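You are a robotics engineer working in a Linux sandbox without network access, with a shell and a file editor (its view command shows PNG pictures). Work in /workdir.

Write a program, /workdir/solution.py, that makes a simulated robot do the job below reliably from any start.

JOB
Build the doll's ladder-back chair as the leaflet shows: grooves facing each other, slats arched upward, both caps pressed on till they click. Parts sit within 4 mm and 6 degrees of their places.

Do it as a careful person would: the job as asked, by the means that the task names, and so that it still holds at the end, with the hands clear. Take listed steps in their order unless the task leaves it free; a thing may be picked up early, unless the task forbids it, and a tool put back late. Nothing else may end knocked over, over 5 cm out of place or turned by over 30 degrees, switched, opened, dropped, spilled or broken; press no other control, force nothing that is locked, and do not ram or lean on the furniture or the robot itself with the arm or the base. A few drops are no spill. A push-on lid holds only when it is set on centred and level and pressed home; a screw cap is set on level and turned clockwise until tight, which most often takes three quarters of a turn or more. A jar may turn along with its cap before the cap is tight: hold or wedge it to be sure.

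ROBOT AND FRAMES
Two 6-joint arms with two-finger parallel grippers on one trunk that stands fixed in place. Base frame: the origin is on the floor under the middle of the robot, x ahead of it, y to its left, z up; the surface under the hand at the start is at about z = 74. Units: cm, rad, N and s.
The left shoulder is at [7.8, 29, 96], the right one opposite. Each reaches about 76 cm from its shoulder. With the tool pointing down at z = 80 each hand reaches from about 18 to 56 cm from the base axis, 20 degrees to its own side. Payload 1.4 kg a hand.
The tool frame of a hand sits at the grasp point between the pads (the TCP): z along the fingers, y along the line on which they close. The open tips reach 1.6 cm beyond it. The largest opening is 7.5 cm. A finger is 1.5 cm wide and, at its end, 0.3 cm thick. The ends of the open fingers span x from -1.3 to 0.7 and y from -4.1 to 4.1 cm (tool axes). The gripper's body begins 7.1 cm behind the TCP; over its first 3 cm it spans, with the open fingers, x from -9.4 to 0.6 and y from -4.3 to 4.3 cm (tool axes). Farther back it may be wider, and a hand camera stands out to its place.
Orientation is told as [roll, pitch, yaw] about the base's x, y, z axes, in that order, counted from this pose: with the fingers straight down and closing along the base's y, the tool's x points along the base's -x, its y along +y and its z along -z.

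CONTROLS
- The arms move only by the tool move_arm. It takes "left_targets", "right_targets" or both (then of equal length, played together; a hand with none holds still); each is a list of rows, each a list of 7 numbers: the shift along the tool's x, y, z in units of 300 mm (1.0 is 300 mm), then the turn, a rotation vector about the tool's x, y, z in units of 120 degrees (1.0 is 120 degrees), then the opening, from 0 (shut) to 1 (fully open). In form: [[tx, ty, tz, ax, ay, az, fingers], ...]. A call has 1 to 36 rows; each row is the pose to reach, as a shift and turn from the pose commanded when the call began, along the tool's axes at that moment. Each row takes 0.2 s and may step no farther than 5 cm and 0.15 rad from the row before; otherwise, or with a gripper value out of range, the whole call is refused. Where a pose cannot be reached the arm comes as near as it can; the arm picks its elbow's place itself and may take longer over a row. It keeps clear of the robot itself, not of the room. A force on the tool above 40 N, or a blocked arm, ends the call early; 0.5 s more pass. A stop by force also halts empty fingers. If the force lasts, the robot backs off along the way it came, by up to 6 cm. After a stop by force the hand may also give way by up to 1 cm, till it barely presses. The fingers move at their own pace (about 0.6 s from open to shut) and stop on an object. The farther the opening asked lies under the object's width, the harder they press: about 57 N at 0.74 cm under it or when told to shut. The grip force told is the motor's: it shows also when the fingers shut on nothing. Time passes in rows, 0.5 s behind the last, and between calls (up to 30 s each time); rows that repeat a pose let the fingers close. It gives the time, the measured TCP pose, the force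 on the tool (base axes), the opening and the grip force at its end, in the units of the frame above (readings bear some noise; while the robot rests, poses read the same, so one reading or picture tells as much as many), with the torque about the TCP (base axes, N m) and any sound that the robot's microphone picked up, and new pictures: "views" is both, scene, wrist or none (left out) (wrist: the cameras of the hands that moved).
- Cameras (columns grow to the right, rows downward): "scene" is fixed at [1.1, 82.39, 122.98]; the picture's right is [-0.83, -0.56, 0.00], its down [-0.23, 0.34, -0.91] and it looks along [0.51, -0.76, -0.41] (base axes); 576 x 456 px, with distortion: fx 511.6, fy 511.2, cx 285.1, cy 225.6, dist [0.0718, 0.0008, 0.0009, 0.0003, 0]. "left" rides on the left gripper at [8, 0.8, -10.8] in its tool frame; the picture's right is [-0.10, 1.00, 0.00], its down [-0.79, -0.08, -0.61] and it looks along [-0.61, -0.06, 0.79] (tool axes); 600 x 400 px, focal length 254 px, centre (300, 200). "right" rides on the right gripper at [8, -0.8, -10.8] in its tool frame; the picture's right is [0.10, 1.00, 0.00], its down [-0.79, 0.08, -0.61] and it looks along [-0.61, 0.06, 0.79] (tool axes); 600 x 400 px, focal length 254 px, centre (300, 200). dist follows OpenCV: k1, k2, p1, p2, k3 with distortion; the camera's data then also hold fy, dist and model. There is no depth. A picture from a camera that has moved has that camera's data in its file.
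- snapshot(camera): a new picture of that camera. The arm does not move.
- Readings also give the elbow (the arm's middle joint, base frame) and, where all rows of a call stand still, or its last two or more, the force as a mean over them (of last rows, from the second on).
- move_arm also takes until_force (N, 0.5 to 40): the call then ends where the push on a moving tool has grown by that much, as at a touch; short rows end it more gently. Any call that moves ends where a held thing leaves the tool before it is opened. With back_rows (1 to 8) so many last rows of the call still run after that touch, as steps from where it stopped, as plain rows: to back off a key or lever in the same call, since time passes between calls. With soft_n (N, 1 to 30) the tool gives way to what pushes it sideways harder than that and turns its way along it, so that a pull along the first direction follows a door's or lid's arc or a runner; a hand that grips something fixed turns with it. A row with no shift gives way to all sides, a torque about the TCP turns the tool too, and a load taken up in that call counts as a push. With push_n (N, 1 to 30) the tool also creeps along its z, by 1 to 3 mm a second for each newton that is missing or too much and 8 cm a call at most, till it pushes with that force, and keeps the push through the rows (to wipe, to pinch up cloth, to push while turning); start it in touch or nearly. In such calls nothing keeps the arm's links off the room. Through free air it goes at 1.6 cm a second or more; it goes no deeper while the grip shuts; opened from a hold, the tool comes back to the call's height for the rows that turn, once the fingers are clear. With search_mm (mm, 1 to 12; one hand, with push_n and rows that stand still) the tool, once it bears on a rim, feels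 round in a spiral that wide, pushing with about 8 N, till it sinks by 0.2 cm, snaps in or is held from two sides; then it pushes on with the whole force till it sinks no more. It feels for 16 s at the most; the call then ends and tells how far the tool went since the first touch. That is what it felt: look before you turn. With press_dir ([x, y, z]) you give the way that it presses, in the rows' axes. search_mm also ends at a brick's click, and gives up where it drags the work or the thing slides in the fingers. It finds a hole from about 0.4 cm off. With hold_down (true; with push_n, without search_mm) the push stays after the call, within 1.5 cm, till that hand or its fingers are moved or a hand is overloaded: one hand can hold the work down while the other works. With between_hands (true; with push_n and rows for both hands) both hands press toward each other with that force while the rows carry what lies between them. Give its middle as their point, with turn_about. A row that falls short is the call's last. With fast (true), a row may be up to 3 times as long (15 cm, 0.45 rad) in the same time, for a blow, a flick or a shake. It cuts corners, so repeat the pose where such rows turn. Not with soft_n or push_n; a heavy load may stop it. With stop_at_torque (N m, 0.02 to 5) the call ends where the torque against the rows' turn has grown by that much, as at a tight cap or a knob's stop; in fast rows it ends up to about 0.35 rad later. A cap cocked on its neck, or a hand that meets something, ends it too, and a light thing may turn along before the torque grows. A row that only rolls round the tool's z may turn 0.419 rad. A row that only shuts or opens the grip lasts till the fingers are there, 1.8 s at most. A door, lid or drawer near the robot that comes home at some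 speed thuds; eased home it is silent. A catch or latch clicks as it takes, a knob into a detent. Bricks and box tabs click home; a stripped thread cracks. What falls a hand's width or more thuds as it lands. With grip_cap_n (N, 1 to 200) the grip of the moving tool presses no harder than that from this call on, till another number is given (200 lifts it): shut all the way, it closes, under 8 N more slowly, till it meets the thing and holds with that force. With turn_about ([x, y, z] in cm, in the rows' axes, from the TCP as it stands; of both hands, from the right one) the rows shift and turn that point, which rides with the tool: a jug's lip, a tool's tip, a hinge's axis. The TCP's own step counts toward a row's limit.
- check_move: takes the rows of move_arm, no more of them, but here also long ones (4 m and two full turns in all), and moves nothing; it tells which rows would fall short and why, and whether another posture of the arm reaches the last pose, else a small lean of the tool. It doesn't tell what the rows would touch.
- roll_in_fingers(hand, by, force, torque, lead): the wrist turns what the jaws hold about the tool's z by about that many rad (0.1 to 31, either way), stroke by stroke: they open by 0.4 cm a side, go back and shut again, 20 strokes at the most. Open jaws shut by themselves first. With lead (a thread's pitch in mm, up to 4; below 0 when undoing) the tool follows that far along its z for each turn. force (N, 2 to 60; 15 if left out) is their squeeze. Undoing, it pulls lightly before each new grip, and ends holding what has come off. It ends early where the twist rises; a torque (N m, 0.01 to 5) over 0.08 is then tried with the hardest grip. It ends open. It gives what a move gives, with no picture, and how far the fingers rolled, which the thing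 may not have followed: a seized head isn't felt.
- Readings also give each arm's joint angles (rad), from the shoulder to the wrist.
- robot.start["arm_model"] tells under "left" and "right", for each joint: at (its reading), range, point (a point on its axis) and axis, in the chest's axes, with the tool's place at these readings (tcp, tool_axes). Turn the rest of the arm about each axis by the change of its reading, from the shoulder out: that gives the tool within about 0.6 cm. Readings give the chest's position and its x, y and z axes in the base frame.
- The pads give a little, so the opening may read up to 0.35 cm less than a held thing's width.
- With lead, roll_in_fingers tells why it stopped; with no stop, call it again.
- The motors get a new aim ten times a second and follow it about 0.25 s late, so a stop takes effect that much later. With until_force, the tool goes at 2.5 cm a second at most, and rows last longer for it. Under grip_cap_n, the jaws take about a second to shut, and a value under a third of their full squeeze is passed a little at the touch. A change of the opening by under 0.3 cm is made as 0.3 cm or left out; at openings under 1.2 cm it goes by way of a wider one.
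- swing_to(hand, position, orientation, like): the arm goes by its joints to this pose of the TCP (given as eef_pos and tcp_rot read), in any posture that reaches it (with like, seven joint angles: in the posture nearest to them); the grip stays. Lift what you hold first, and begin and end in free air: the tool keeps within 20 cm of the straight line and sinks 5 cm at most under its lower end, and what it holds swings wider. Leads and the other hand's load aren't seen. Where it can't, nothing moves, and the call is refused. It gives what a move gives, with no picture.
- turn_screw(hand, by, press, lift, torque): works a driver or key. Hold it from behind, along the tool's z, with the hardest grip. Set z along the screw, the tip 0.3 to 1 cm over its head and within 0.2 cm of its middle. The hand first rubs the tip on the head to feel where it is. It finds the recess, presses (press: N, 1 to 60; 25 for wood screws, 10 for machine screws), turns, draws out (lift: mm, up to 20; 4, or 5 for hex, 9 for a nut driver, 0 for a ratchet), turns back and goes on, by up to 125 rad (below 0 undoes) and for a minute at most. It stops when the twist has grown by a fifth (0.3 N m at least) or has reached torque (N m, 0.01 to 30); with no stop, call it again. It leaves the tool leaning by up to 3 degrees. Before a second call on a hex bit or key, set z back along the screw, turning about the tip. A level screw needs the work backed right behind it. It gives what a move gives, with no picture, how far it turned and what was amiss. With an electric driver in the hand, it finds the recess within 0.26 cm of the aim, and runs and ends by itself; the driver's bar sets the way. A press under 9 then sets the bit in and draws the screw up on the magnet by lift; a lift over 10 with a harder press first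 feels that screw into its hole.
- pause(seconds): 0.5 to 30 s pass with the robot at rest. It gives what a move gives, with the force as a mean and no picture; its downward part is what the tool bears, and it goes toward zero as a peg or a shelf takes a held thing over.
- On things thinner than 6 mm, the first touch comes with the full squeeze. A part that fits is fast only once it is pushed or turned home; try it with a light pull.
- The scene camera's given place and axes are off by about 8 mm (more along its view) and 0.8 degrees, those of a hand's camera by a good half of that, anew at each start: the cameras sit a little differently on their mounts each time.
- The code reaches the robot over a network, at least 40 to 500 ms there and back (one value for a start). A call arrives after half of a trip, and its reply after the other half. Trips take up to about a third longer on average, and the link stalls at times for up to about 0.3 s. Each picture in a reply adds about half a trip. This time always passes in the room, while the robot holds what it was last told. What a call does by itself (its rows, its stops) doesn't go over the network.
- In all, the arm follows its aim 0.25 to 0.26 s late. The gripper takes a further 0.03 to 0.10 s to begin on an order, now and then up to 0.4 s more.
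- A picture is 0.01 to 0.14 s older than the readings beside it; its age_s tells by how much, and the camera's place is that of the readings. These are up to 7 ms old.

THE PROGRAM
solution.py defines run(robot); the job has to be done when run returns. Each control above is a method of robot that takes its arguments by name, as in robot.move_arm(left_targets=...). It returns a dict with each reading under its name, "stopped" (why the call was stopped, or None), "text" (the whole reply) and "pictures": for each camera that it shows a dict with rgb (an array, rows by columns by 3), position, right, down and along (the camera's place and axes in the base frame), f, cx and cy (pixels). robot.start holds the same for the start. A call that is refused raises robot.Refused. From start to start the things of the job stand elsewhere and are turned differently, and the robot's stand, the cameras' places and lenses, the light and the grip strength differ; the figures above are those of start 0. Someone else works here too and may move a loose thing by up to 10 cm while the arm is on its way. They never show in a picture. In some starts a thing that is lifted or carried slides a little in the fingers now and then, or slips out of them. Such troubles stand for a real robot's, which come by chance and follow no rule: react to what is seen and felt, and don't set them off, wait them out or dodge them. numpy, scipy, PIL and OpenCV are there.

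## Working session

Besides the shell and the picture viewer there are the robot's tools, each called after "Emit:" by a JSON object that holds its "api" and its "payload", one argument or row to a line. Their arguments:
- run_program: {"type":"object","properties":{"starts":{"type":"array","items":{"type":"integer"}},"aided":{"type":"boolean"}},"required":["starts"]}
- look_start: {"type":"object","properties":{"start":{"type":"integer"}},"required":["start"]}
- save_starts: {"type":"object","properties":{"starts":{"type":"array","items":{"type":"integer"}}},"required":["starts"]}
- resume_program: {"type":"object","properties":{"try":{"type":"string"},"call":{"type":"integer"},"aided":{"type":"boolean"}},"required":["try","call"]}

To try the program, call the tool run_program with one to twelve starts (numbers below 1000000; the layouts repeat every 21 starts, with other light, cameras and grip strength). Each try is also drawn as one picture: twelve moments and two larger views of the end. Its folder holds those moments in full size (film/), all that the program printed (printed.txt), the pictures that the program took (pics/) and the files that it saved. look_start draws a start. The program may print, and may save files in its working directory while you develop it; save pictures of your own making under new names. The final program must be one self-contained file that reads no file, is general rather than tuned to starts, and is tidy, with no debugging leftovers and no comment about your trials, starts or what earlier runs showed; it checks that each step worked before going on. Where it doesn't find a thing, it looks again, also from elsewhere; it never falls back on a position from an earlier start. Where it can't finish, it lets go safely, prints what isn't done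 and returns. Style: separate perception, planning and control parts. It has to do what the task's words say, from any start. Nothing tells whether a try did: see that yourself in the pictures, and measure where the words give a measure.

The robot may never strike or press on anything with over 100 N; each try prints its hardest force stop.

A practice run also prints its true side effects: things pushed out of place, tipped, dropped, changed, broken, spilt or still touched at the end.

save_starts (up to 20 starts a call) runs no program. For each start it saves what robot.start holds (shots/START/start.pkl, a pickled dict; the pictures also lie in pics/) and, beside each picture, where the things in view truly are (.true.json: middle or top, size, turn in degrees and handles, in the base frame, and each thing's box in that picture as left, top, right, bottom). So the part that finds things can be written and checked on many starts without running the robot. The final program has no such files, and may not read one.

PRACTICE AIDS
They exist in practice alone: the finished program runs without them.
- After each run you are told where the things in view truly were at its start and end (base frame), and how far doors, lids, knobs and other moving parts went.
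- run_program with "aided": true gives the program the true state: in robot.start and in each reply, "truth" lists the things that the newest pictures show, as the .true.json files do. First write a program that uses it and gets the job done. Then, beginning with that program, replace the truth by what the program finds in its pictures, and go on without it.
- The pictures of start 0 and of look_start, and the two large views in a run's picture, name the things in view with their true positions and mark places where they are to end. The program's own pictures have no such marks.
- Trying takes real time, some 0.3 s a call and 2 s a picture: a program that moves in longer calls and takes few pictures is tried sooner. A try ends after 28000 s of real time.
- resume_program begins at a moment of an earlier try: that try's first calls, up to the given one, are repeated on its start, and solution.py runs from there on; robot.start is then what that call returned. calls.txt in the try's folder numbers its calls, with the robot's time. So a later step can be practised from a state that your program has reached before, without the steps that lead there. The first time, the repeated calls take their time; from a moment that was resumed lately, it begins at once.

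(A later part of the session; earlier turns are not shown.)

```bash
cd /workdir; cat src/p2_perception.py
```

```text
# =============================================================================
# Perception
# =============================================================================

def spread(x=0.0, y=0.0, z=0.0, roll=0.0, pitch=0.0, yaw=0.0):
    """Standard deviations of a pose."""
    return np.r_[x, y, z, np.radians([roll, pitch, yaw])] + 1e-4


def loose(distance, angle):
    return spread(distance, distance, distance, angle, angle, angle)


def flat(distance, angle):
    return spread(distance, distance, yaw=angle)


def read_pose(reply, side):
    rotation = Rotation.from_euler('xyz', reply[side + '_tcp_rot']).as_matrix()
    return pose(rotation, reply[side + '_eef_pos']) @ FINGERS_DOWN


def camera_pose(picture):
    axes = np.array([picture['right'], picture['down'], picture['along']]).T
    return from_twist(to_twist(pose(axes, picture['position'])))


class Node:
    """A pose that rides on another node's, perhaps with a shape."""

    def __init__(self, kind, parent=None, T=np.eye(4), shape=None):
        self.kind, self.parent, self.T, self.shape = kind, parent, T, shape
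        self.slot = None        # its six rows in the scene's covariance
        self.known = False      # whether its pose is believed at present

    @property
    def world(self):
        return self.T if self.parent is None else self.parent.world @ self.T

    @property
    def position(self):
        return self.world[:3, 3]

    @property
    def centre(self):
        return apply(self.world, self.shape.centre)

    @property
    def vertices(self):
        return apply(self.world, self.shape.vertices)

    @property
    def lineage(self):
        return [self] + (self.parent.lineage if self.parent else [])

    @property
    def held(self):
        return any(node.kind == 'tool' for node in self.lineage)

    def seen_from(self, other):
        return inverse(other.world) @ self.world


class Hand:
    """A gripper: its pose as read, a steady and a drifting error on that, and its camera."""

    def __init__(self, start, side):
        self.read = Node('reading', None, read_pose(start, side))
        self.bias = Node('bias', self.read)
        self.tcp = Node('tool', self.bias)
        self.mount = inverse(self.read.T) @ camera_pose(start['pictures'][side])
        self.camera = Node('camera', self.tcp, self.mount)
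        self.fingers = [Node('finger', self.tcp, shape=finger_shape(m)) for m in (-1, 1)]
        self.palm = Node('palm', self.tcp, shape=palm_shape(self.mount))
        self.open_to(start[side + '_width'])

    def open_to(self, width):
        self.width = width
        for m, finger in zip((-1, 1), self.fingers):
            finger.T = shift(y=m * width / 2)


class View:
    """One picture of a hand's camera."""

    DIRECTIONS = 12

    def __init__(self, picture, camera):
        self.image = np.asarray(picture['rgb'], np.float32)
        self.camera, self.focal = camera, picture['f']
        self.middle = np.array([picture['cx'], picture['cy']]) - 0.5
        self.size = np.array(self.image.shape[1::-1])

    def project(self, points):
        """Pixels of the points, and which of them lie in the picture."""
        local = apply(inverse(self.camera.world), points)
        pixels = local[..., :2] / np.maximum(local[..., 2:], 0.1) * self.focal + self.middle
        return pixels, (local[..., 2] > 2) & ((pixels > 3) & (pixels < self.size - 4)).all(-1)

    def index(self, pixels):
        whole = np.clip(pixels + 0.5, 0, self.size - 1).astype(int)
        return whole[..., 1], whole[..., 0]

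    @cached_property
    def tints(self):
        """Maps in which the wooden parts, the boards and the pad stand out, whatever the light."""
        red, green, blue = np.log(cv2.GaussianBlur(self.image, (0, 0), 1.0) + 4).transpose(2, 0, 1)
        return {'wood': (red - green) / 0.2, 'board': (green - red) / 0.12, 'pad': (blue - green) / 0.18}

    @cached_property
    def edge_distance(self):
        """For each direction, how far each pixel is from an edge that runs that way."""
        image = cv2.GaussianBlur(np.log(self.image + 25), (0, 0), 0.8)
        slopes = [cv2.Sobel(image, -1, *order) / 8 for order in ((1, 0), (0, 1))]
        channel = (slopes[0] ** 2 + slopes[1] ** 2).argmax(2)[..., None]
        gx, gy = [np.take_along_axis(slope, channel, 2)[..., 0] for slope in slopes]
        edges = cv2.Canny((gx * 1e4).astype(np.int16), (gy * 1e4).astype(np.int16), 170, 340, L2gradient=True) > 0
        angle = np.arctan2(gy, gx)
        masks = [edges & (np.abs(np.sin(angle - k * np.pi / self.DIRECTIONS)) < 0.33) for k in range(self.DIRECTIONS)]
        return np.array([cv2.distanceTransform((~mask).astype(np.uint8), cv2.DIST_L2, 3) for mask in masks])

    def edges_across(self, pixels, normals, reach):
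        """Offsets and strengths of the edges met along each normal."""
        steps = np.arange(-reach - 1, reach + 1.01, 0.5)
        lanes = []
        for aside in (-1, 0, 1):
            starts = pixels + aside * normals[:, ::-1] * (1, -1)
            grid = (starts[:, None] + steps[:, None] * normals[:, None]).astype(np.float32)
            lanes.append(cv2.remap(self.image, grid, None, cv2.INTER_CUBIC, borderMode=cv2.BORDER_REPLICATE))
        profile = sum(lanes) / 3
        slope = np.linalg.norm(profile[:, 2:] - profile[:, :-2], axis=2)
        askew = np.linalg.norm(lanes[2] - lanes[0], axis=2)[:, 2:-2] / 2
        before, here, after = slope[:, :-2], slope[:, 1:-1], slope[:, 2:]
        offsets = steps[2:-2] + 0.25 * np.clip((after - before) / np.maximum(2 * here - before - after, 1e-6), -1, 1)
        contrast = (here / (np.linalg.norm(profile[:, 2:-2], axis=2) + 30)) ** 2
        is_edge = (here > before) & (here >= after) & (askew < 0.55 * here)
        return offsets, np.where(is_edge, contrast / (contrast + 0.08 ** 2), 0)


class Trace:
    """The visible part of a thing's outline, where it is expected in a view."""

    def __init__(self, view, thing, blockers):
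        self.view, self.thing = view, thing
        world, eye = thing.world, view.camera.position
        local, steps, edge = thing.shape.outline(apply(inverse(world), eye))
        points = apply(world, local)
        pixels, shown = view.project(points)
        along = view.project(apply(world, local + steps))[0] - pixels
        length = np.linalg.norm(along, axis=1)
        keep = np.flatnonzero(shown & (length > 0.05))
        keep = keep[~hidden(eye, points[keep], blockers)]
        self.points, self.pixels, self.edge = points[keep], pixels[keep], edge[keep]
        self.normals = along[keep, ::-1] * (-1, 1) / length[keep, None]
        self.weights = np.minimum(length[keep] / 2, 1)
        # Errors along one edge are alike, so a long edge counts for less than its length.
        self.votes = self.weights / (1 + np.bincount(self.edge, self.weights)[self.edge] / 15)
        angles = np.arctan2(self.normals[:, 1], self.normals[:, 0])
        self.directions = np.round(angles / np.pi * View.DIRECTIONS).astype(int) % View.DIRECTIONS

    def jacobian(self, toward, size):
        """How far the pixels move along `toward` for a change in each pose of the scene."""
        camera = self.view.camera.world
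        local = apply(inverse(camera), self.points)
        toward = np.broadcast_to(toward, self.pixels.shape)
        pull = np.c_[toward, -(toward * local[:, :2]).sum(1) / local[:, 2]] * self.view.focal / local[:, 2:]
        pull = pull @ camera[:3, :3].T
        J = np.zeros((len(pull), size))
        for sign, nodes in ((1, self.thing.lineage), (-1, self.view.camera.lineage)):
            for node in nodes:
                if node.slot is not None:
                    W = node.world
                    J[:, node.slot] += sign * np.c_[pull @ W[:3, :3], np.cross(self.points - W[:3, 3], pull) @ W[:3, :3]]
        return J

    def confirmed(self):
        """How much of the outline has an edge of the picture on it."""
        if not len(self.pixels):
            return 0.0
        offsets, strengths = self.view.edges_across(self.pixels, self.normals, 2)
        return nearest_edges(offsets, strengths, 0.0, 0.7)[1] @ self.weights


def hidden(eye, points, blockers):
    result = np.zeros(len(points), bool)
    rays = points - eye
    rays /= np.linalg.norm(rays, axis=1, keepdims=True)
    for node in blockers:
        near = np.linalg.norm(np.cross(rays, node.centre - eye), axis=1) < node.shape.radius + 0.3
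        near = np.flatnonzero(near & ~result)
        if len(near):
            to_local = inverse(node.world)
            grow = 0.15 if node.kind in ('finger', 'palm') else -0.02
            result[near] = node.shape.hides(apply(to_local, eye), apply(to_local, points[near]), grow)
    return result


def nearest_edges(offsets, strengths, expected, blur):
    """The offset of the edge near each expected one, and how sure it is that there is one."""
    votes = strengths * np.exp(-0.5 * ((offsets - np.reshape(expected, (-1, 1))) / blur) ** 2)
    total = votes.sum(1)
    return (votes * offsets).sum(1) / (total + 1e-9), total / (total + 0.15)


class Tracker:
    """A Kalman filter over the poses of hands, cameras and things, fed by edges in pictures."""

    DRIFT = loose(0.45, 1.0)
    FAIR_MATCH, SURE_MATCH, CLEAR_MATCH = 0.33, 0.5, 0.62
    ENOUGH_OUTLINE = 12.0

    def __init__(self, start):
        self.nodes, self.things = [], []
        self.covariance = np.zeros((0, 0))
        self.random = np.random.default_rng(0)
        self.hands = {side: Hand(start, side) for side in SIDES}
        self.views = {side: View(start['pictures'][side], self.hands[side].camera) for side in SIDES}
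        for hand in self.hands.values():
            self.add(hand.bias, loose(0.4, 2.5))
            self.add(hand.tcp, self.DRIFT)
            self.add(hand.camera, loose(0.35, 0.3))

    def add(self, node, doubt):
        node.slot = slice(6 * len(self.nodes), 6 * len(self.nodes) + 6)
        self.nodes.append(node)
        self.covariance = np.pad(self.covariance, (0, 6))
        self.loosen(node, doubt)
        return node

    def put(self, node, parent, T, doubt, frame=None):
        """Gives a node a new pose and forgets what was known of the old one."""
        node.parent, node.T, node.known = parent, T, True
        self.covariance[node.slot, :] = self.covariance[:, node.slot] = 0
        self.loosen(node, doubt, frame)

    def loosen(self, node, doubt, frame=None):
        """Allows that a node has moved, along and about the axes of `frame` (its own if none)."""
        F = np.eye(4) if frame is None else inverse(node.world) @ frame
        A = np.kron(np.eye(2), F[:3, :3])
        A[:3, 3:] = np.cross(F[:3, 3], F[:3, :3].T).T
        self.covariance[node.slot, node.slot] += A * doubt ** 2 @ A.T

    @staticmethod
    def play(thing):
        """How a held thing can shift in the fingers; where they press on two flat faces, only along these."""
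        flat_on = thing.kind in ('post', 'pad') or (thing.kind == 'slat' and abs(thing.T[1, 1]) > 0.9)
        return spread(x=0.15, z=0.15, pitch=2.5) if flat_on else spread(0.15, 0.05, 0.15, 0.7, 2.5, 0.7)

    def hold(self, thing, hand, T):
        """Notes that a hand has taken a thing."""
        self.put(thing, hand.tcp, T, loose(0.012, 0.15), hand.tcp.world)
        self.jolt(thing, 2)

    def jolt(self, thing, hard=1.0):
        """Allows that a thing has moved in the ways that its hold leaves open."""
        if thing.parent is None:
            self.loosen(thing, hard * flat(0.3, 2.5), shift(*thing.centre))
        elif thing.parent.kind == 'tool':
            self.loosen(thing, hard * self.play(thing) / 2, thing.parent.world)
        else:
            self.loosen(thing, min(hard, 1.0) * loose(0.02, 0.6))

    def save(self):
        return self.covariance.copy(), [(node.parent, node.T, node.known) for node in self.nodes]

    def restore(self, saved):
        self.covariance = saved[0].copy()
        for node, state in zip(self.nodes, saved[1]):
            node.parent, node.T, node.known = state

    def follow(self, reply, moved):
        """Takes in the readings after a hand has moved; older pictures no longer hold."""
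        self.views = {}
        for side, hand in self.hands.items():
            now = read_pose(reply, side)
            distance, angle = gap(hand.read.T, now)
            kept = np.exp(-(0.2 * (side == moved) + distance + angle / 3) / 40)
            hand.read.T, hand.tcp.T = now, from_twist(kept * to_twist(hand.tcp.T))
            self.covariance[hand.tcp.slot, :] *= kept
            self.covariance[:, hand.tcp.slot] *= kept
            self.loosen(hand.tcp, self.DRIFT * np.sqrt(1 - kept ** 2))
            hand.open_to(reply[side + '_width'])

    def see(self, side, picture):
        self.views[side] = View(picture, self.hands[side].camera)

    def blockers(self):
        grippers = [node for hand in self.hands.values() for node in hand.fingers + [hand.palm]]
        return grippers + [thing for thing in self.things if thing.known]

    def traces(self, views, things, blockers=None):
        blockers = self.blockers() if blockers is None else blockers
        traces = [Trace(view, thing, blockers) for view in views for thing in things]
        return [trace for trace in traces if len(trace.points)]

    def match(self, views, thing):
        """The share of a thing's outline that the views confirm; None if too little of it shows."""
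        traces = self.traces(views, [thing])
        length = sum(trace.weights.sum() for trace in traces)
        return sum(trace.confirmed() for trace in traces) / length if length > self.ENOUGH_OUTLINE else None

    def evidence(self, views, things):
        """Grows with the outline that the views confirm and shrinks with the outline that they don't."""
        return sum(trace.confirmed() - 0.4 * trace.weights.sum() for trace in self.traces(views, things))

    def _root(self):
        values, vectors = np.linalg.eigh(self.covariance)
        return vectors * np.sqrt(np.maximum(values, 0))

    def _nudge(self, change):
        for node in self.nodes:
            node.T = node.T @ from_twist(change[node.slot])

    def _search(self, traces, root):
        """Tries many likely changes and returns the one that lays the outlines best on edges."""
        weights = np.concatenate([trace.votes for trace in traces])
        chosen = np.sort(self.random.choice(len(weights), 260, p=weights / weights.sum()))
        moves = np.stack([np.vstack([t.jacobian(axis, len(root)) for t in traces])[chosen] @ root for axis in np.eye(2)], 1)
        squares, modes = np.linalg.eigh(np.tensordot(moves, moves, ((0, 1), (0, 1))) / len(chosen))
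        modes, sizes = modes.T[squares > 0.36], np.sqrt(squares[squares > 0.36])
        if not len(sizes):
            return np.zeros(len(root))
        moves = (moves @ modes.T).reshape(-1, len(sizes)).T
        pixels = np.vstack([trace.pixels for trace in traces])[chosen]
        directions = np.concatenate([trace.directions for trace in traces])[chosen]
        views = list(dict.fromkeys(trace.view for trace in traces))
        which = np.concatenate([np.full(len(t.points), views.index(t.view)) for t in traces])[chosen]
        maps = np.array([view.edge_distance for view in views])
        trials = self.random.normal(size=(3000, len(sizes))) * self.random.uniform(0.3, 1.3, (3000, 1))
        for blur in np.geomspace(np.clip(sizes.max() / 2, 1.5, 6), 1.2, 8 if sizes.max() > 3 else 4):
            rows, columns = views[0].index(pixels + (trials @ moves).reshape(len(trials), -1, 2))
            scores = (1 / (1 + (maps[which, directions, rows, columns] / blur) ** 2)).mean(1)
            best = trials[np.argsort(0.003 * (trials ** 2).sum(1) - scores)[:80]]
            scatter = self.random.normal(size=(12 * len(best), len(sizes))) / np.hypot(2 * sizes / blur, 2)
            trials = np.vstack([best, np.repeat(best, 12, 0) + scatter])
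        return best[0] @ modes

    def fit(self, views, things, blockers=None):
        """Updates all poses from the outlines of these things in these views."""
        traces, root = self.traces(views, things, blockers), self._root()
        if sum(trace.weights.sum() for trace in traces) < self.ENOUGH_OUTLINE:
            return
        change = self._search(traces, root)
        self._nudge(root @ change)
        information = prior = np.eye(len(root))
        for blur in (1.6, 1.0, 0.7):
            traces = self.traces(views, things, blockers)
            if not traces:
                break
            J = np.vstack([trace.jacobian(trace.normals, len(root)) for trace in traces]) @ root
            found = [t.view.edges_across(t.pixels, t.normals, np.ceil(3 * blur)) for t in traces]
            offsets, strengths = (np.vstack(part) for part in zip(*found))
            weights = np.concatenate([trace.votes for trace in traces])
            step = np.zeros(len(root))
            for _ in range(6):
                misses, sure = nearest_edges(offsets, strengths, J @ step, blur)
                weighted = J.T * (weights * sure / (1.3 * blur) ** 2)
                information = prior + weighted @ J
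                step = np.linalg.solve(information, weighted @ misses - change)
            change += step
            self._nudge(root @ step)
        self.covariance = root @ np.linalg.solve(information, root.T)

    def _attempt(self, view, group, surprise):
        """Fits a group, allowing for so much unforeseen motion. Gives the matches of those things that show."""
        self.loosen(view.camera.parent, surprise / 3 * self.DRIFT)
        for thing in {node for member in group for node in member.lineage if node.shape}:
            self.jolt(thing, surprise)
        self.fit([view], group)
        matches = {thing: self.match([view], thing) for thing in group}
        return {thing: match for thing, match in matches.items() if match is not None}

    def _confirm(self, view, group):
        """Fits those things of a group that a view bears out, and gives the matches of all that show."""
        before = self.save()
        matches, best = self._attempt(view, group, 0), self.save()
        for surprise in (3, 6):
            worst = min(matches.values(), default=1.0)
            if worst < self.SURE_MATCH:
                evidence = self.evidence([view], group)
                self.restore(before)
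                wider = self._attempt(view, group, surprise)
                if min(wider.values(), default=0.0) > max(self.SURE_MATCH, worst + 0.1) and self.evidence([view], group) > evidence:
                    DBG('surprise', surprise, [(t.kind, round(matches.get(t, 0), 2), round(m, 2)) for t, m in wider.items()])
                    matches, best = wider, self.save()
                self.restore(best)
        self.report += [thing.kind[:2] + (view is self.views.get('left') and 'L' or 'R') + '%02d' % (100 * m) for thing, m in matches.items()]  #DEV
        rest = [thing for thing in group if matches.get(thing, 1.0) >= self.FAIR_MATCH]
        if len(rest) < len(group):
            self.restore(before)
            matches.update(self._confirm(view, rest) if rest else {})
        return matches

    def track(self, things):
        """Fits the things in the current views, the clearest first. Returns those that are not where they should be."""
        groups, matches = {}, {}
        for trace in self.traces(self.views.values(), things):
            groups.setdefault((trace.view, trace.thing.lineage[-1]), {})[trace.thing] = trace.weights.sum()
        self.report = []  #DEV
        for (view, _), group in sorted(groups.items(), key=lambda item: -sum(item[1].values())):
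            for thing, match in self._confirm(view, list(group)).items():
                matches.setdefault(thing, []).append(match)
        return {thing for thing, found in matches.items()
                if max(found) < self.SURE_MATCH and min(found) + max(found) < self.FAIR_MATCH + self.SURE_MATCH}

    def calibrate(self):
        """Finds how each camera sits on its hand, from the fingers in its picture."""
        for side, view in self.views.items():
            self.fit([view], self.hands[side].fingers, blockers=[])
```

```bash
cd /workdir; cat src/p2b_scene.py src/p4_control.py
```

```text
# One way in which a kind of thing can rest, and how its tint then stands out. `probes` are pairs of points
# inside and outside it, tried at each of `yaws` every `step` cm; `rests` are the poses that look alike to them.
Pattern = namedtuple('Pattern', 'tint probes yaws step rests doubt')


def border_probes(long, wide, z, margin, count):
    """Pairs of points just inside and just outside a level rectangle."""
    pairs = []
    for m, along in itertools.product((-1, 1), np.linspace(-0.7, 0.7, count)):
        pairs.append([(m * (long + out), along * wide, z) for out in (-margin, margin)])
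        pairs.append([(along * long, m * (wide + out), z) for out in (-margin, margin)])
    return np.array(pairs)


def strip_probes(middle, aside, beyond):
    """Pairs of points on the middle line of a strip, and beside it or beyond its ends."""
    pairs = [(point, point + m * aside) for point in middle for m in (-1, 1)]
    return np.array(pairs + [(middle[0], middle[0] - beyond), (middle[-1], middle[-1] + beyond)])


def turned(step, rest=np.eye(4), span=360):
    return [turn(Z, yaw) @ rest for yaw in range(0, span, step)]


def post_pattern(slope, doubt):
    """A post that lies, or leans on something, with either end down."""
    axis = shift(z=POST_HALF + 7 * np.sin(np.radians(slope))) @ turn(Y, 90 - slope)
    rests = [axis @ turn(X, flip) @ shift(z=-PIN_TOP / 2) @ roll for flip in (0, 180) for roll in turned(90)]
    probes = apply(axis, strip_probes(np.linspace(-6.5, 6.5, 8)[:, None] * Z, 1.9 * Y, 2.5 * Z))
    return Pattern('wood', probes, range(0, 360 if slope else 180, 6), 0.7, rests, doubt)


def patterns_for(kind):
    askew = spread(0.5, 0.5, 0.4, 7, 7, 7)
    if kind == 'board':
        return [Pattern('board', border_probes(12.25, 12.25, BOARD_TOP, 1.6, 5), range(0, 90, 6), 1.2, turned(90), flat(1, 4))]
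    if kind == 'frame':
        return [Pattern('wood', border_probes(4.7, 4.7, SEAT_Z, 1.4, 4), range(0, 90, 15), 1.0, turned(30), flat(1.6, 9))]
    if kind == 'pad':
        return [Pattern('pad', border_probes(PAD_X, PAD_Y, 1.3, 1.0, 3), range(0, 180, 15), 0.8, turned(45, span=180), flat(0.7, 12))]
    if kind == 'cap':
        rests = [np.eye(4)] + turned(45, shift(-1.25, 0, COLLAR_RADIUS) @ turn(Y, 86))
        return [Pattern('wood', np.stack([circle(0.3, 1.2, 10), circle(2.0, 1.2, 10)], 1), [0], 0.4, rests, flat(0.5, 15))]
    if kind == 'post':
        return [post_pattern(slope, askew) for slope in (0, 12, 25, 38, 52)]
    xs = np.linspace(-3.3, 3.3, 7)
    middle, lying = np.c_[xs, 0 * xs, slat_band(xs).mean(0)], shift(0, -1.8, 0.2) @ turn(X, -90)
    return [Pattern('wood', strip_probes(apply(rest, middle), 1.3 * rest[:3, 2], 1.4 * X), range(0, span, 12), 0.5, [rest], askew)
            for rest, span in ((lying, 360), (np.eye(4), 180))]


class Scene(Tracker):
    """The things of the job: where they are, and how to find them when they are not known."""

    def __init__(self, start):
        super().__init__(start)
        post, slat, cap = post_shape(), slat_shape(), CapShape()
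        racks = [(-5, y) for y in (7, 0, -7)]
        self.frame, self.pad = self._new('frame', frame_shape()), self._new('pad', pad_shape())
        self.posts = [self._new('post', post) for _ in range(2)]
        self.slats = [self._new('slat', slat) for _ in racks]
        self.caps = [self._new('cap', cap) for _ in range(2)]
        self.boards = [self._new('board', board_shape((6, 6), racks)), self._new('board', board_shape((-6, 6), []))]
        self.holders = {'post': [(board, shift(x, 6, BOARD_TOP) @ turn(Z, -90)) for board, x in zip(self.boards[::-1], (-6, 6))],
                        'slat': [(self.boards[0], shift(*rack, BOARD_TOP)) for rack in racks]}
        for part, holder in zip(self.posts + self.slats, self.holders['post'] + self.holders['slat']):
            part.parent, part.T = holder
            self.loosen(part, spread(0.04, 0.04, 0.03, 1 if part.kind == 'slat' else 0.3, 0.3, 0.7))
        self.decoys = []        # places that looked like a part from afar but not from close by

    def _new(self, kind, shape):
        self.things.append(self.add(Node(kind, shape=shape), spread()))
        return self.things[-1]

    def known(self):
        return [thing for thing in self.things if thing.known]

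    def family(self, head):
        """A thing and all that rides on it."""
        return [thing for thing in self.things if head in thing.lineage]

    def fitted(self, parts):
        """Those of the parts that are in the chair, the lowest first."""
        return sorted((part for part in parts if self.frame in part.lineage), key=lambda part: part.position[2])

    def forget(self, head):
        for thing in self.family(head):
            thing.known = False
        head.parent, head.T = None, head.world

    @staticmethod
    @contextmanager
    def ignoring(part):
        """Leaves a part out of looking and planning for a while."""
        part.known = False
        try:
            yield
        finally:
            part.known = True

    def distrust(self, part):
        """Notes that a loose part was not to be had where it seemed to be."""
        if not part.held:
            self.decoys.append(part.centre)
            self.forget(part)

    def ground(self, points):
        """The height of the table or board under each point."""
        height = np.full(np.shape(points)[:-1], TABLE_Z)
        for board in self.boards:
            if board.known:
                over = (np.abs(apply(inverse(board.world), points)[..., :2]) < (12, 12.5)).all(-1)
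                height = np.where(over, TABLE_Z + BOARD_TOP, height)
        return height

    def vacant(self, part, places):
        """Those of the places (host and pose in it) that no other part of this kind takes up."""
        others = [thing for thing in self.known() if thing.kind == part.kind and thing is not part]
        return [(host, T) for host, T in places
                if host.known and not any(other.parent is host and gap(other.T, T)[0] < 2.5 for other in others)]

    def places(self, part):
        """Where a part may go in the chair as it stands: pairs of a host and a pose in it."""
        if part.kind == 'post':
            places = self.vacant(part, [(self.frame, socket) for socket in SOCKETS])
        elif part.kind == 'cap':
            places = self.vacant(part, [(post, T) for post in self.fitted(self.posts) for T in turned(20, ON_PIN)])
        else:
            place = RUNGS[(self.fitted(self.slats) + [part]).index(part)] if part.kind == 'slat' else SEAT
            places = [(self.frame, place @ way) for way in EITHER_WAY]
        if self.fitted([part]):
            return [min(places, key=lambda place: np.dot(gap(place[0].world @ place[1], part.world), (100, 1)))]
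        return places

    def misfit(self, part):
        """How far, and by what angle, a part in the chair is from its place."""
        (host, place), centre = self.places(part)[0], part.shape.centre
        T = inverse(place) @ part.seen_from(host)
        return np.linalg.norm(apply(T, centre) - centre), tilt(T) if part.kind == 'cap' else gap(T, np.eye(4))[1]

    def in_grooves(self, slat):
        """The poses at which a slat could have come to rest between the posts."""
        (frame, lowest), doubt = self.places(slat)[0], spread(0.1, 0.1, 0.3, 1, 1.5, 1)
        return [(frame, raised(lowest, height), doubt) for height in np.arange(0, GROOVES_TOP[2, 3] - lowest[2, 3] - 0.4, 0.7)]

    def in_seat(self):
        """The poses at which the pad could have come to rest: flat in the recess, or with one edge on its rim."""
        options = [(self.frame, SEAT, spread(0.04, 0.04, 0.02, 0.3, 0.3, 0.5))]
        for way, overlap in itertools.product((X, -X, Y, -Y), (0.2, 0.6, 1.1)):
            half = abs(way) @ (PAD_X, PAD_Y, 0)
            slope = turn(np.cross(way, Z), np.degrees((SEAT_Z - RECESS_Z) / (2 * half - overlap)))
            doubt = spread(*0.04 + 0.15 * abs(way[:2]), 0.02, 0.4, 0.4, 1.0)
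            options.append((self.frame, SEAT @ shift(*overlap * way) @ about(-half * way, slope), doubt))
        return options

    def _niches(self, part):
        """The holders, and the places in the chair, that a lost part could have fallen into."""
        holders = [(host, T @ roll, spread(0.6, 0.15, 0.4, 5, 7, 4)) for host, T in self.vacant(part, self.holders.get(part.kind, []))
                   for roll in turned(90 if part.kind == 'post' else 360)]
        if not self.frame.known or part.kind == 'board':
            return holders
        if part.kind == 'slat':
            return holders + (self.in_grooves(part) if len(self.fitted(self.posts)) == 2 else [])
        if part.kind == 'pad':
            return self.in_seat()
        return holders + [(host, T, spread(0.1, 0.1, 0.4, 3, 3, 3)) for host, T in self.places(part)]

    def _unexplained(self, view):
        """The pixels that show neither a hand nor a thing that is known."""
        mask = np.zeros(view.image.shape[:2], np.uint8)
        to_camera = inverse(view.camera.world)
        for node in self.blockers():
            for solid in node.shape.solids if node.kind != 'board' else ():
                points = apply(node.world, solid)
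                if apply(to_camera, points)[:, 2].min() > 1:
                    cv2.fillConvexPoly(mask, cv2.convexHull(view.project(points)[0].round().astype(np.int32)), 1)
        return cv2.dilate(mask, np.ones((5, 5))) == 0

    def _spots(self, thing, step, within):
        """Points on all that a thing could rest on, up to some distance from where it was last."""
        spots = corners(np.arange(26, 68, step), np.arange(-62, 62, step), [TABLE_Z])
        spots = spots[np.linalg.norm(spots[:, :2] - thing.centre[:2], axis=1) < within]
        spots[:, 2] = self.ground(spots)
        if thing.kind == 'board':
            return spots[spots[:, 2] == TABLE_Z]
        on_seat = (np.linalg.norm(spots - self.frame.position, axis=1) < 5) & self.frame.known
        return np.vstack([spots, spots[on_seat] + (SEAT_Z + RECESS_Z) / 2 * Z])

    def _sightings(self, views, pattern, spots):
        """The spots at which a pattern stands out in the views, each with how clearly."""
        tints = {view: np.where(self._unexplained(view), view.tints[pattern.tint], np.nan) for view in views}

        def contrasts(view, points):
            pixels, shown = view.project(points)
            values = np.where(shown, tints[view][view.index(pixels)], np.nan)
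            return np.tanh(1.5 * (values[..., 0] - values[..., 1]))

        scores = []
        for yaw in pattern.yaws:
            contrast = np.hstack([contrasts(view, spots[:, None, None] + apply(turn(Z, yaw), pattern.probes)) for view in views])
            scores.append(np.nansum(contrast, 1) / np.maximum(np.isfinite(contrast).sum(1) + 1, 0.7 * len(pattern.probes)))
        scores, sightings = np.array(scores), []
        while scores.size and scores.max() > 0.3 and len(sightings) < 4:
            k, best = np.unravel_index(scores.argmax(), scores.shape)
            close = np.linalg.norm(spots - spots[best], axis=1) < np.abs(pattern.probes[..., :2]).max()
            middle = spots[close & (scores[k] > 0.95 * scores[k, best])].mean(0)
            sightings.append((scores[k, best], shift(*middle[:2], spots[best, 2]) @ turn(Z, pattern.yaws[k])))
            scores[:, close] = 0
        return sightings

    def choose(self, thing, options):
        """Fits a thing from each of some supposed places (arguments of `put`) and keeps the best. Gives its match."""
        before, views, family, outcomes = self.save(), list(self.views.values()), self.family(thing), []
        for number, option in enumerate(options):
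            self.restore(before)
            self.put(thing, *option)
            for member in family:
                member.known = True
            for view in sorted(views, key=lambda view: np.linalg.norm(view.camera.position - thing.position)):
                self.fit([view], family)
            outcomes.append((self.evidence(views, family), -number, self.save()))
        _, number, state = max(outcomes)
        self.restore(state)
        matches = [self.match([view], member) for view in views for member in family]
        matches = [match for match in matches if match is not None]
        return (np.mean(matches) + min(matches)) / 2 if matches else 0.0, -number

    def gauge(self, part):
        """Finds how a part sits in the fingers, however far it may have slid down in them."""
        tool, before = part.parent, self.save()
        outcomes = []
        for drop in np.arange(0, self.overhang(part), 0.9):
            self.restore(before)
            part.T = inverse(tool.world) @ raised(part.world, -drop)
            self.jolt(part, 4)
            self.fit(self.views.values(), [part])
            outcomes.append(((self.match(self.views.values(), part) or 0.0) + 0.04 * (drop == 0), -drop, self.save()))
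        DBG('gauge', np.array([outcome[0] for outcome in outcomes]))
        self.restore(max(outcomes)[2] if max(outcomes)[0] > self.SURE_MATCH else before)

    @staticmethod
    def overhang(part):
        """How far a held part could slide down before it left the fingers."""
        return max(part.vertices[:, 2].max() - apply(part.parent.world, 1.6 * Z)[2], 0.5)

    def bite(self, slat):
        """How deep the ends of a slat reach into the grooves, at the least."""
        ends = apply(slat.world, [(m * SLAT_OUTER, 0, SLAT_HEIGHT / 2) for m in (-1, 1)])
        return min(POST_HALF - apply(inverse(post.world), ends)[:, 0].min() for post in self.posts)

    def _rest_at(self, thing, T, pattern):
        """Tries each way of resting at a place, and again round the best one. Gives the match."""
        match, number = self.choose(thing, [(None, T @ rest, pattern.doubt, T) for rest in pattern.rests])
        if match > self.FAIR_MATCH / 2:
            T = thing.world @ inverse(pattern.rests[number])
            match, _ = self.choose(thing, [(None, T @ rest, pattern.doubt, T) for rest in pattern.rests])
        return match

    def _buried(self, thing):
        """The share of a thing that would lie inside other things than those which hold it."""
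        points = apply(thing.world, (thing.shape.skin + thing.shape.centre) / 2)
        others = [other for other in self.known() if other.lineage[-1] is not thing.lineage[-1]]
        return sum((other.shape.distance(apply(inverse(other.world), points)) < -0.1).mean() for other in others)

    def find(self, thing, within=np.inf, least=Tracker.SURE_MATCH):
        """Looks for a thing in the current views, up to some distance from where it was last."""
        self.forget(thing)
        before, outcomes = self.save(), [(least, self.save())]
        views = list(self.views.values())
        groups = [[view] for view in views] if thing.kind in ('board', 'frame') else [views]
        sightings = [(score, T, pattern) for pattern in patterns_for(thing.kind) for group in groups
                     for score, T in self._sightings(group, pattern, self._spots(thing, pattern.step, within))]
        for score, T, pattern in [(0, None, None)] + sorted(sightings, key=lambda sighting: -sighting[0])[:6]:
            self.restore(before)
            if pattern:
                match = self._rest_at(thing, T, pattern)
            else:
                match = self.choose(thing, self._niches(thing))[0] if self._niches(thing) else 0.0
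            match -= 0.5 * self._buried(thing) + 0.1 * any(np.linalg.norm(thing.centre - decoy) < 2 for decoy in self.decoys)
            if match > 0.3: DBG('   try', thing.kind, score, match, thing.centre, tilt(thing.world))  #DEV
            outcomes.append((match, self.save()))
            if match > self.CLEAR_MATCH:
                break
        self.restore(max(outcomes, key=lambda outcome: outcome[0])[1])
        return thing.known


# =============================================================================
# Control
# =============================================================================

class Arm:
    """Drives one soft-jointed arm. Goals are true poses of the tool, as the scene estimates them."""

    WIDEST = 7.5
    MOST_LEAD = 0.03
    RUN_UP = np.array([0.018, 0.028, 0.02, 0.025, 0.022, 0.025])

    def __init__(self, robot, side, planner):
        self.robot, self.side, self.planner = robot, side, planner
        self.scene, self.model = planner.scene, planner.arms[side]
        self.hand = self.scene.hands[side]
        self.reply = robot.start
        self.aim = self.hand.read.T         # the commanded pose
        self.opening = self.WIDEST          # the commanded opening
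        self.adrift = False                 # whether the commanded pose is only a guess
        self.clicked = False                # whether something was heard to click home
        self.lead = np.zeros(6)             # how far the joints' aims lie ahead of where they come to rest

    @property
    def tcp(self):
        return self.hand.tcp.world

    @property
    def load(self):
        return next((thing for thing in self.scene.things if thing.parent is self.hand.tcp), None)

    @property
    def hold(self):
        return Grasp(inverse(self.load.T), self.hand.width, self.hand.width, 0.0)

    @property
    def empty(self):
        return self.hand.width < 0.15

    @property  #DEV
    def force(self):  #DEV
        return np.array(self.reply.get(self.side + '_mean force', self.reply[self.side + '_contact_force']))  #DEV
  #DEV
    def _play(self, aims, openings=None):
        """Runs through commanded poses, one each 0.2 s unless a step is too long for that."""
        rows, last = [], self.aim
        for aim, opening in zip(aims, [self.opening] * len(aims) if openings is None else openings):
            distance, angle = gap(last, aim)
            count = int(max(distance / 4.5, angle / 8)) + 1
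            rows += [(between(last, aim, (k + 1) / count), opening) for k in range(count)]
            last = aim
        while rows:
            batch = list(itertools.takewhile(lambda row: gap(self.aim, row[0])[1] < 115, rows[:36]))
            rows = rows[len(batch):]
            units = np.repeat([30, np.radians(120)], 3)
            targets = [np.r_[to_twist(inverse(self.aim) @ aim) / units, opening / self.WIDEST].tolist() for aim, opening in batch]
            self._call(self.robot.move_arm, **{self.side + '_targets': targets})
            self.aim, self.opening = batch[-1]
            self._check()

    def _call(self, control, **arguments):
        try:
            self.reply = control(**arguments)
        except self.robot.Refused as refusal:
            raise Trouble(f'the robot refused a move ({refusal})') from refusal
        self.scene.follow(self.reply, self.side)
        self.clicked |= bool(re.search(r'heard:.*(snap|click)', self.reply['text']))

    def _check(self):
        """Raises a trouble if the last call ended early or the load is gone."""
        fault = self.reply['stopped'] or ''
        if fault:
            self.aim, self.adrift = self.hand.read.T, True
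        elif 'out of reach' in self.reply['text']:
            fault = f'the {self.side} hand has fallen short'
            self.aim, self.adrift = self.model.tcp(self._joints_for(self.tcp)), True
        if self.load and (self.empty or 'left the tool' in fault):
            fault = f'the {self.load.kind} has slipped out'
            self.scene.forget(self.load)
        if fault:
            raise Trouble(fault)

    def anchor(self):
        """Makes the commanded pose certain again, by a swing to it. The hand has to be in free air."""
        if self.adrift:
            angles = Rotation.from_matrix((self.aim @ FINGERS_DOWN)[:3, :3]).as_euler('xyz')
            self._call(self.robot.swing_to, hand=self.side, position=self.aim[:3, 3].tolist(), orientation=angles.tolist(),
                       like=[float(angle) for angle in self.reply[self.side + '_joint angles']])
            self.adrift = False
            self._check()

    def _joints_for(self, tcp):
        return self.model.joints(self.planner.as_read(self.side, tcp)) + self.lead

    def _aims(self, joints):
        return [self.model.tcp(np.clip(q, self.model.low + 0.015, self.model.high - 0.015)) for q in joints]

    def follow(self, poses, opening=None):
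        """Runs through poses. The fingers go to a new opening as soon as they have room for that."""
        poses = poses + poses[-1:]
        change = len(poses) if opening in (None, self.opening) else min(self.planner.first_room(self.side, poses, opening) + 1, len(poses) - 1)
        self._play(self._aims([self._joints_for(T) for T in poses]), [self.opening] * change + [opening] * (len(poses) - change))

    def travel(self, goal, opening=None):
        """Goes to a goal on a path that is clear."""
        way = self.planner.path(self.side, goal, opening)
        if not way:
            raise Trouble(f'the {self.side} hand has no free way')
        self.follow(way, opening)

    def glide(self, goal, step=0.5):
        """Goes straight to a goal."""
        start, end = self.model.joints(self.aim), self._joints_for(goal)
        distance, angle = gap(self.aim, self.model.tcp(end))
        shares = np.linspace(0, 1, int(max(distance, angle / 3) / step) + 2)[1:]
        line = [self.model.joints(between(self.model.tcp(start), self.model.tcp(end), share)) for share in shares]
        self._play(self._aims(line + [end]))

    def settle(self, goal, trust=1.0, up=Z):
        """Comes down on a goal with every joint from the same side as ever, so that friction and play repeat.

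        What the joints then still trail by is learnt, as far as `trust` says.
        """
        if np.linalg.norm(np.cross(goal[:3, 3] - self.tcp[:3, 3], up)) > 5:
            raise Trouble(f'the {self.side} hand is not where it should be')
        end = self._joints_for(goal)
        above = self._joints_for(shift(*up) @ goal) - end
        sense = np.where(above > (-0.006, -0.001, -0.001, -0.001, np.inf, -0.006), 1, -1)
        run_up = sense * np.maximum(np.abs(above), self.RUN_UP)
        top = self.model.tcp(end + run_up)
        way_up = [between(self.aim, top, share) for share in np.linspace(0, 1, int(gap(self.aim, top)[0]) + 2)[1:]]
        self._play(self._aims([self.model.joints(T) for T in way_up] + [end + k * run_up for k in (1, 0.7, 0.4, 0.2, 0.07, 0, 0)]))
        trail = self.model.joints(self.aim) - self.model.joints(self.hand.read.T)
        self.lead += trust * (np.clip(trail, -self.MOST_LEAD, self.MOST_LEAD) - self.lead)

    def press(self, point, *stages):
        """Leans on what the tool touches at a point. Each stage is a pose of the tool and the force to push with there."""
        joints = [self.model.joints(self.aim)]
        for goal, force in stages:
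            end = self._joints_for(goal)
            end = end + self.model.give(end, force, point)
            joints += list(np.linspace(joints[-1], end, int(np.abs(end - joints[-1]).max() / 0.012) + 2)[1:])
        self._play(self._aims(joints[1:] + joints[-1:]))

    def grip(self, width):
        """Shuts the fingers, slowly till they are about to touch. Unless they stop at this width, they open again."""
        before, holds = self.opening, False
        openings = list(np.arange(width + 0.1, before - 0.3, 0.5)[::-1]) + [0.0] * 2
        try:
            self._play([self.aim] * len(openings), openings)
            DBG('grip', self.hand.width, self.force)
            holds = abs(self.hand.width - width) < 0.35 and not self.empty
        finally:
            if not holds:
                self.open(before)
        return holds

    def open(self, opening):
        self._play([self.aim] * 2, [opening] * 2)

    def snapshot(self):
        self.scene.see(self.side, self.robot.snapshot(camera=self.side)['pictures'][self.side])
```

```bash
cd /workdir; cat src/p5_handling.py
```

```text
class Handler:
    """What the two arms can do together: look for things, take them, pass them on and put them in."""

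    def __init__(self, robot):
        self.scene = Scene(robot.start)
        self.planner = Planner(robot.start, self.scene)
        self.arms = {side: Arm(robot, side, self.planner) for side in SIDES}
        self.frame = self.scene.frame

    def other(self, arm):
        return self.arms[other_side(arm.side)]

    # ---- Looking

    def look(self, arms=None, things=None):
        """Takes pictures and updates the scene. Returns the things that are not where they were thought to be."""
        for arm in arms or self.arms.values():
            if arm.side not in self.scene.views:
                arm.snapshot()
        astray = self.scene.track(things or self.scene.known())
        if astray: DBG('astray', [t.kind for t in astray], *self.scene.report)  #DEV
        return astray

    def observe(self, arm, touched=0.0):
        """Looks at the part in a hand and at the chair with both cameras; a touch may have shifted them."""
        scene = self.scene
        scene.loosen(self.frame, touched * spread(0, 0, 0.04, 0.6, 0.6))
        scene.loosen(arm.hand.tcp, touched * loose(0.1, 0.5))
        for thing in [self.frame, arm.load] + scene.fitted(scene.posts):
            scene.jolt(thing, touched)
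        return self.look(things=scene.family(self.frame) + [arm.load]) & {self.frame, arm.load}

    def verify(self, arm, touched=0.0):
        for thing in self.observe(arm, touched):
            raise Trouble(f'the {thing.kind} is not where it was')

    def gauge(self, arm):
        arm.snapshot()
        self.scene.gauge(arm.load)

    def search(self, wanted, goals, least):
        """Takes each hand to a goal and looks from there for the wanted things. Tells whether all are known then."""
        scene = self.scene
        for arm in self.arms.values():
            self.reach(arm, goals(arm), 0.0)
        for thing in self.look() & set(wanted + scene.boards):
            if not thing.held:
                scene.forget(thing)
        for thing in wanted:
            if not thing.known and thing.parent is None and (scene.boards[0].known or thing is scene.boards[0]):
                demand = min(least, scene.SURE_MATCH) if thing.kind in ('board', 'frame') else least
                found = scene.find(thing, 14, demand) or scene.find(thing, np.inf, demand)
                DBG('find', thing.kind, found, thing.centre, heading(thing.world[:3, 0]), tilt(thing.world))
        return all(thing.known for thing in wanted)

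    def survey(self, wanted):
        """Looks over the table, from more places and with less demand if need be, till the wanted things are found."""
        planner = self.planner

        def close_by(arm):
            missed = next(thing for thing in wanted if not thing.known)
            if arm.load or missed.centre[2] < TABLE_Z:
                return planner.lookout(arm.side)
            return planner.viewpoint(arm.side, np.r_[missed.centre[:2], TABLE_Z + 1.5] + circle(4, 0, 6), 55)

        lookouts = [lambda arm, number=number: planner.lookout(arm.side, number) for number in range(4)]
        for least, goals in itertools.product((0.57, 0.48), lookouts[:1] + [close_by] + lookouts[1:]):
            if self.search(wanted, goals, least):
                return

    def watch(self, worker, points, elevation):
        """Brings the idle hand's camera to where it sees the points from the side."""
        arm = self.other(worker)
        across = heading(np.mean(points, 0) - worker.hand.camera.position)
        arm.travel(self.planner.viewpoint(arm.side, points, elevation, across), 0.0)

    # ---- Taking and putting down

    def cramped(self, arm):
        return self.planner.clearance(arm.side, arm.tcp, self.planner.obstacles(arm.side, False), loaded=True) < 3.0

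    def lift_clear(self, arm):
        for _ in range(4):
            if self.cramped(arm):
                arm.glide(raised(arm.tcp, 4), 1.0)

    def rest(self, arm, lookout=0):
        goal = self.planner.lookout(arm.side, lookout)
        if gap(arm.tcp, goal)[0] > 4:
            arm.travel(goal)

    def reach(self, arm, goal, opening=None):
        """Takes a hand to a goal; the other one steps back first if it is in the way."""
        planner = self.planner
        for lookout in (0, 1):
            rooms = [planner.clearance(arm.side, T, planner.obstacles(arm.side, both), opening, True)
                     for T in (goal, between(arm.tcp, goal, 0.5)) for both in (True, False)]
            if all(shared >= min(alone, planner.ROOM_TO_PASS) for shared, alone in (rooms[:2], rooms[2:])):
                if way := planner.path(arm.side, goal, opening):
                    return arm.follow(way, opening)
            self.rest(self.other(arm), lookout)
        return arm.travel(goal, opening)

    def approach(self, arm, part, grasp, lengthwise=False):
        """Steers a hand by sight to just short of a grasp, from above or along its fingers. Tells whether the part was still there."""
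        scene, T = self.scene, grasp.lean @ grasp.T
        up = -(part.world @ T)[:3, 2] if lengthwise else Z

        def short_by(distance):
            return shift(*distance * up) @ part.world @ T

        rise = 4.5 if lengthwise else part.vertices[:, 2].max() + 3.2 - short_by(0)[2, 3]
        if part.held:
            arm.travel(short_by(rise + 1), grasp.opening)
        else:
            self.reach(arm, short_by(rise + 1), grasp.opening)
            scene.jolt(part.lineage[-1])
        arm.settle(short_by(rise), up=up)
        for _ in range(5):
            if part in self.look([arm]):
                return False
            miss = np.abs(to_twist(inverse(short_by(0.4)) @ arm.tcp)[:3])
            DBG('approach', part.kind, tw(inverse(short_by(0.4)) @ arm.tcp), *scene.report)
            if (miss < (0.22, 0.12, 0.22)).all():
                break
            arm.settle(short_by(0.4), 0.7, up)
        return True

    def pick(self, arm, part, grasp, lift=0.0):
        """Takes a part from where it rests, or out of the other hand. One that is found to lie otherwise is left for a new plan."""
        scene = self.scene
        if not self.approach(arm, part, grasp, part.held):
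            if not part.held and scene.find(part, 12, scene.SURE_MATCH + 0.04):
                DBG('found otherwise', part.kind, part.centre, tilt(part.world))
                self.lift_clear(arm)
                return
            scene.distrust(part)
            raise Trouble(f'the {part.kind} is not where it was')
        goal = part.world @ grasp.lean @ grasp.T
        tip = apply(goal, 1.6 * Z)
        arm.glide(raised(goal, -0.25 * (tip[2] < scene.ground(tip) + 0.25)), 0.2)
        off = to_twist(inverse(goal) @ arm.tcp) * (1, 0, 1, 0, 1, 0)
        if not arm.grip(grasp.width):
            scene.distrust(part)
            raise Trouble(f'the fingers did not close on the {part.kind}')
        scene.hold(part, arm.hand, inverse(grasp.T @ from_twist(off)))
        if lift:
            arm.glide(raised(arm.tcp, lift + 1.3))

    def change_hold(self, giver, targets):
        """Passes a part to the other hand, or lays it down handily, as a step toward a hold that gets it to one of the targets."""
        part, taker = giver.load, self.other(giver)
        self.gauge(giver)
        plan = self.planner.relay(part, [(giver.side, giver.hold)], targets)
        if plan is None:
            self.lay_down(giver, targets)
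            return
        meeting, grasp = plan[1]
        DBG('hand over', giver.side, meeting[:3, 3], self.planner.arms[giver.side].joints(meeting), tw(grasp.T))
        self.rest(taker)
        self.reach(giver, meeting)
        self.gauge(giver)
        taker.travel(part.world @ grasp.T @ shift(z=-5.5), grasp.opening)
        try:
            self.pick(taker, part, grasp)
            giver.open(giver.hand.width + 1.0)
        finally:
            idle = giver if taker.load else taker
            idle.glide(idle.tcp @ shift(z=-5), 1.0)
        self.rest(giver)

    def place_chair(self, part):
        """Sets the chair where both arms can work on it, and out of the way of a part that is wanted."""
        scene, planner = self.scene, self.planner
        farthest, most_askew = (7, 20) if scene.fitted(scene.posts) else (4, 12)
        for _ in range(6):
            stands = self.frame.world
            askew = gap(stands, planner.stance(stands[:3, 3]))[1] > most_askew
            near = np.linalg.norm(stands[:3, 3] - planner.BEST_SITE) < farthest
            if near and not askew and (part.held or scene.fitted([part]) or planner.picks(part, all_grasps_for(part.kind))):
                return
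            goal = planner.site(part)
            if gap(stands, goal)[0] < 1.5 and not askew:
                return
            self.shove(self.frame, grasps_for('frame'), goal)
        raise Trouble('the chair does not come to stand where it should')

    def take(self, part, places, lift):
        """Gets a part into a hand that can bring it to one of some places on the chair. Gives that arm and the place's number."""
        planner = self.planner
        for _ in range(7):
            self.place_chair(part)
            targets = [self.frame.world @ place for place in places]
            arm = next((arm for arm in self.arms.values() if arm.load is part), None)
            if arm:
                number = planner.best_place(arm.side, arm.hold, targets, 0.5)[1]
                if number is not None and (held_from_above(part) or part.kind == 'cap'):
                    return arm, number
                self.change_hold(arm, targets)
            elif choice := planner.first_hold(part, targets):
                DBG(part.kind, choice[0], tw(choice[1].T), tilt(choice[1].lean))
                self.pick(self.arms[choice[0]], part, choice[1], 0 if self.scene.fitted([part]) else lift)
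            else:
                raise Trouble(f'no hand can take the {part.kind} as it lies')
        raise Trouble(f'no hand gets a good hold of the {part.kind}')

    def let_go(self, arm, parent, T, doubt, room=2.0):
        part = arm.load
        self.scene.put(part, parent, T, doubt)
        arm.open(min(arm.hand.width + room, arm.WIDEST))

    def set_down(self, arm, place):
        """Lowers the thing in a hand to a place just under it, lets go and looks whether it stays there."""
        thing, goal = arm.load, place @ inverse(arm.load.T)
        arm.settle(raised(goal, 0.8))
        arm.glide(raised(goal, -0.1), 0.25)
        self.let_go(arm, None, level_with(place, thing.world), spread())
        self.scene.jolt(thing, 1.5)
        arm.glide(raised(arm.tcp, 4), 1.0)
        if thing in self.look([arm]):
            raise Trouble(f'the {thing.kind} is not where it was put')

    def shove(self, thing, grasps, goal):
        """Carries a thing low over the table to a goal's spot, and turns it toward the goal."""
        side, grasp, angle = self.planner.shove(thing, grasps, goal)
        DBG('shove', side, grasp.T[:3, 3], angle, goal[:2, 3])
        arm, rest = self.arms[side], thing.world
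        self.pick(arm, thing, grasp, 1.0)
        if not thing.held:
            return
        self.rest(self.other(arm))
        count = int(max(gap(rest, goal)[0] / 1.2, abs(angle) / 5)) + 2
        way = [slide(level_with(rest, thing.world), goal[:3, 3], angle, share) for share in np.linspace(0, 1, count)]
        arm.follow([raised(T, 1.8) @ inverse(thing.T) for T in way])
        self.set_down(arm, way[-1])

    def lay_down(self, arm, targets=()):
        """Leaves the part in a hand on a free bit of the table."""
        place = self.planner.resting_place(arm.side, arm.load, targets)
        DBG('lay down', arm.side, place[:3, 3])
        self.reach(arm, raised(place @ arm.hold.T, 3))
        self.set_down(arm, place)

    # ---- Putting in

    def offer(self, arm, mating, elevation):
        """Carries a part to above its opening, high enough even if it slides in the fingers, and sets the other hand to watch."""
        self.rest(self.other(arm))
        for height in (2.5 + self.scene.overhang(mating.part), 3.5):
            self.gauge(arm)
            self.reach(arm, mating.tool(z=height))
        self.watch(arm, apply(mating.opening, corners((-0.5, 0.5), (-0.5, 0.5), (0.1, 1.5))), elevation)
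        arm.settle(mating.tool(z=2.4))
        self.scene.jolt(mating.part, 3)
        self.scene.jolt(self.frame)
        self.look()
        DBG('offer', mating.offset, tw(mating.part.T), *self.scene.report)
        self.verify(arm)
        arm.settle(mating.tool(z=1.0), 0.6)
        self.verify(arm, 0.3)
        DBG('offer', mating.offset, *self.scene.report)

    def engage(self, arm, matings, wiggle=0.0, leeway=0.45):
        """Lowers a part till each of its points in turn has entered its opening, and tries anew where one lands on a rim.

        It feels about by `wiggle` on the way down; a point that is more than `leeway` off has gone past its opening.
        """
        stood, aside = self.frame.world, np.zeros(2)
        for attempt in range(16):
            arm.settle(matings[0].tool(z=0.45), 0.35)
            self.verify(arm, 1.0 if attempt else 0.3)
            DBG('hover', matings[0].offset, tw(inverse(matings[0].tool()) @ arm.tcp)[3:], min(self.scene.report, key=lambda r: r[3:]))
            if gap(stood, self.frame.world)[0] > 2 or tilt(self.frame.world) > 4:
                raise Trouble('the chair has shifted')
            if np.abs(matings[0].offset[:2]).max() > 0.22:
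                continue
            for mating, depth in zip(matings, (0.5 + 0.6 * wiggle, 0.7)):
                heights = np.arange(0.3, -depth, -0.035 if wiggle else -0.2)
                sway = aside + wiggle * np.sin(np.outer(np.arange(len(heights)), (1.1, 1.45)) + self.scene.random.uniform(0, 2 * np.pi, 2))
                arm.follow([mating.tool(x, y, z) for (x, y), z in zip(sway, heights)] + [mating.tool(*aside, -depth)])
                self.verify(arm, 1.0)
                DBG('DOWN', mating.offset, arm.force, min(self.scene.report, key=lambda r: r[3:]))
                if mating.offset[2] > -0.2 or np.abs(mating.offset[:2]).max() > leeway:
                    aside = np.clip(aside - 0.6 * mating.offset[:2], -wiggle, wiggle)
                    break
            else:
                return
        raise Trouble(f'the {arm.load.kind} does not go in')
```

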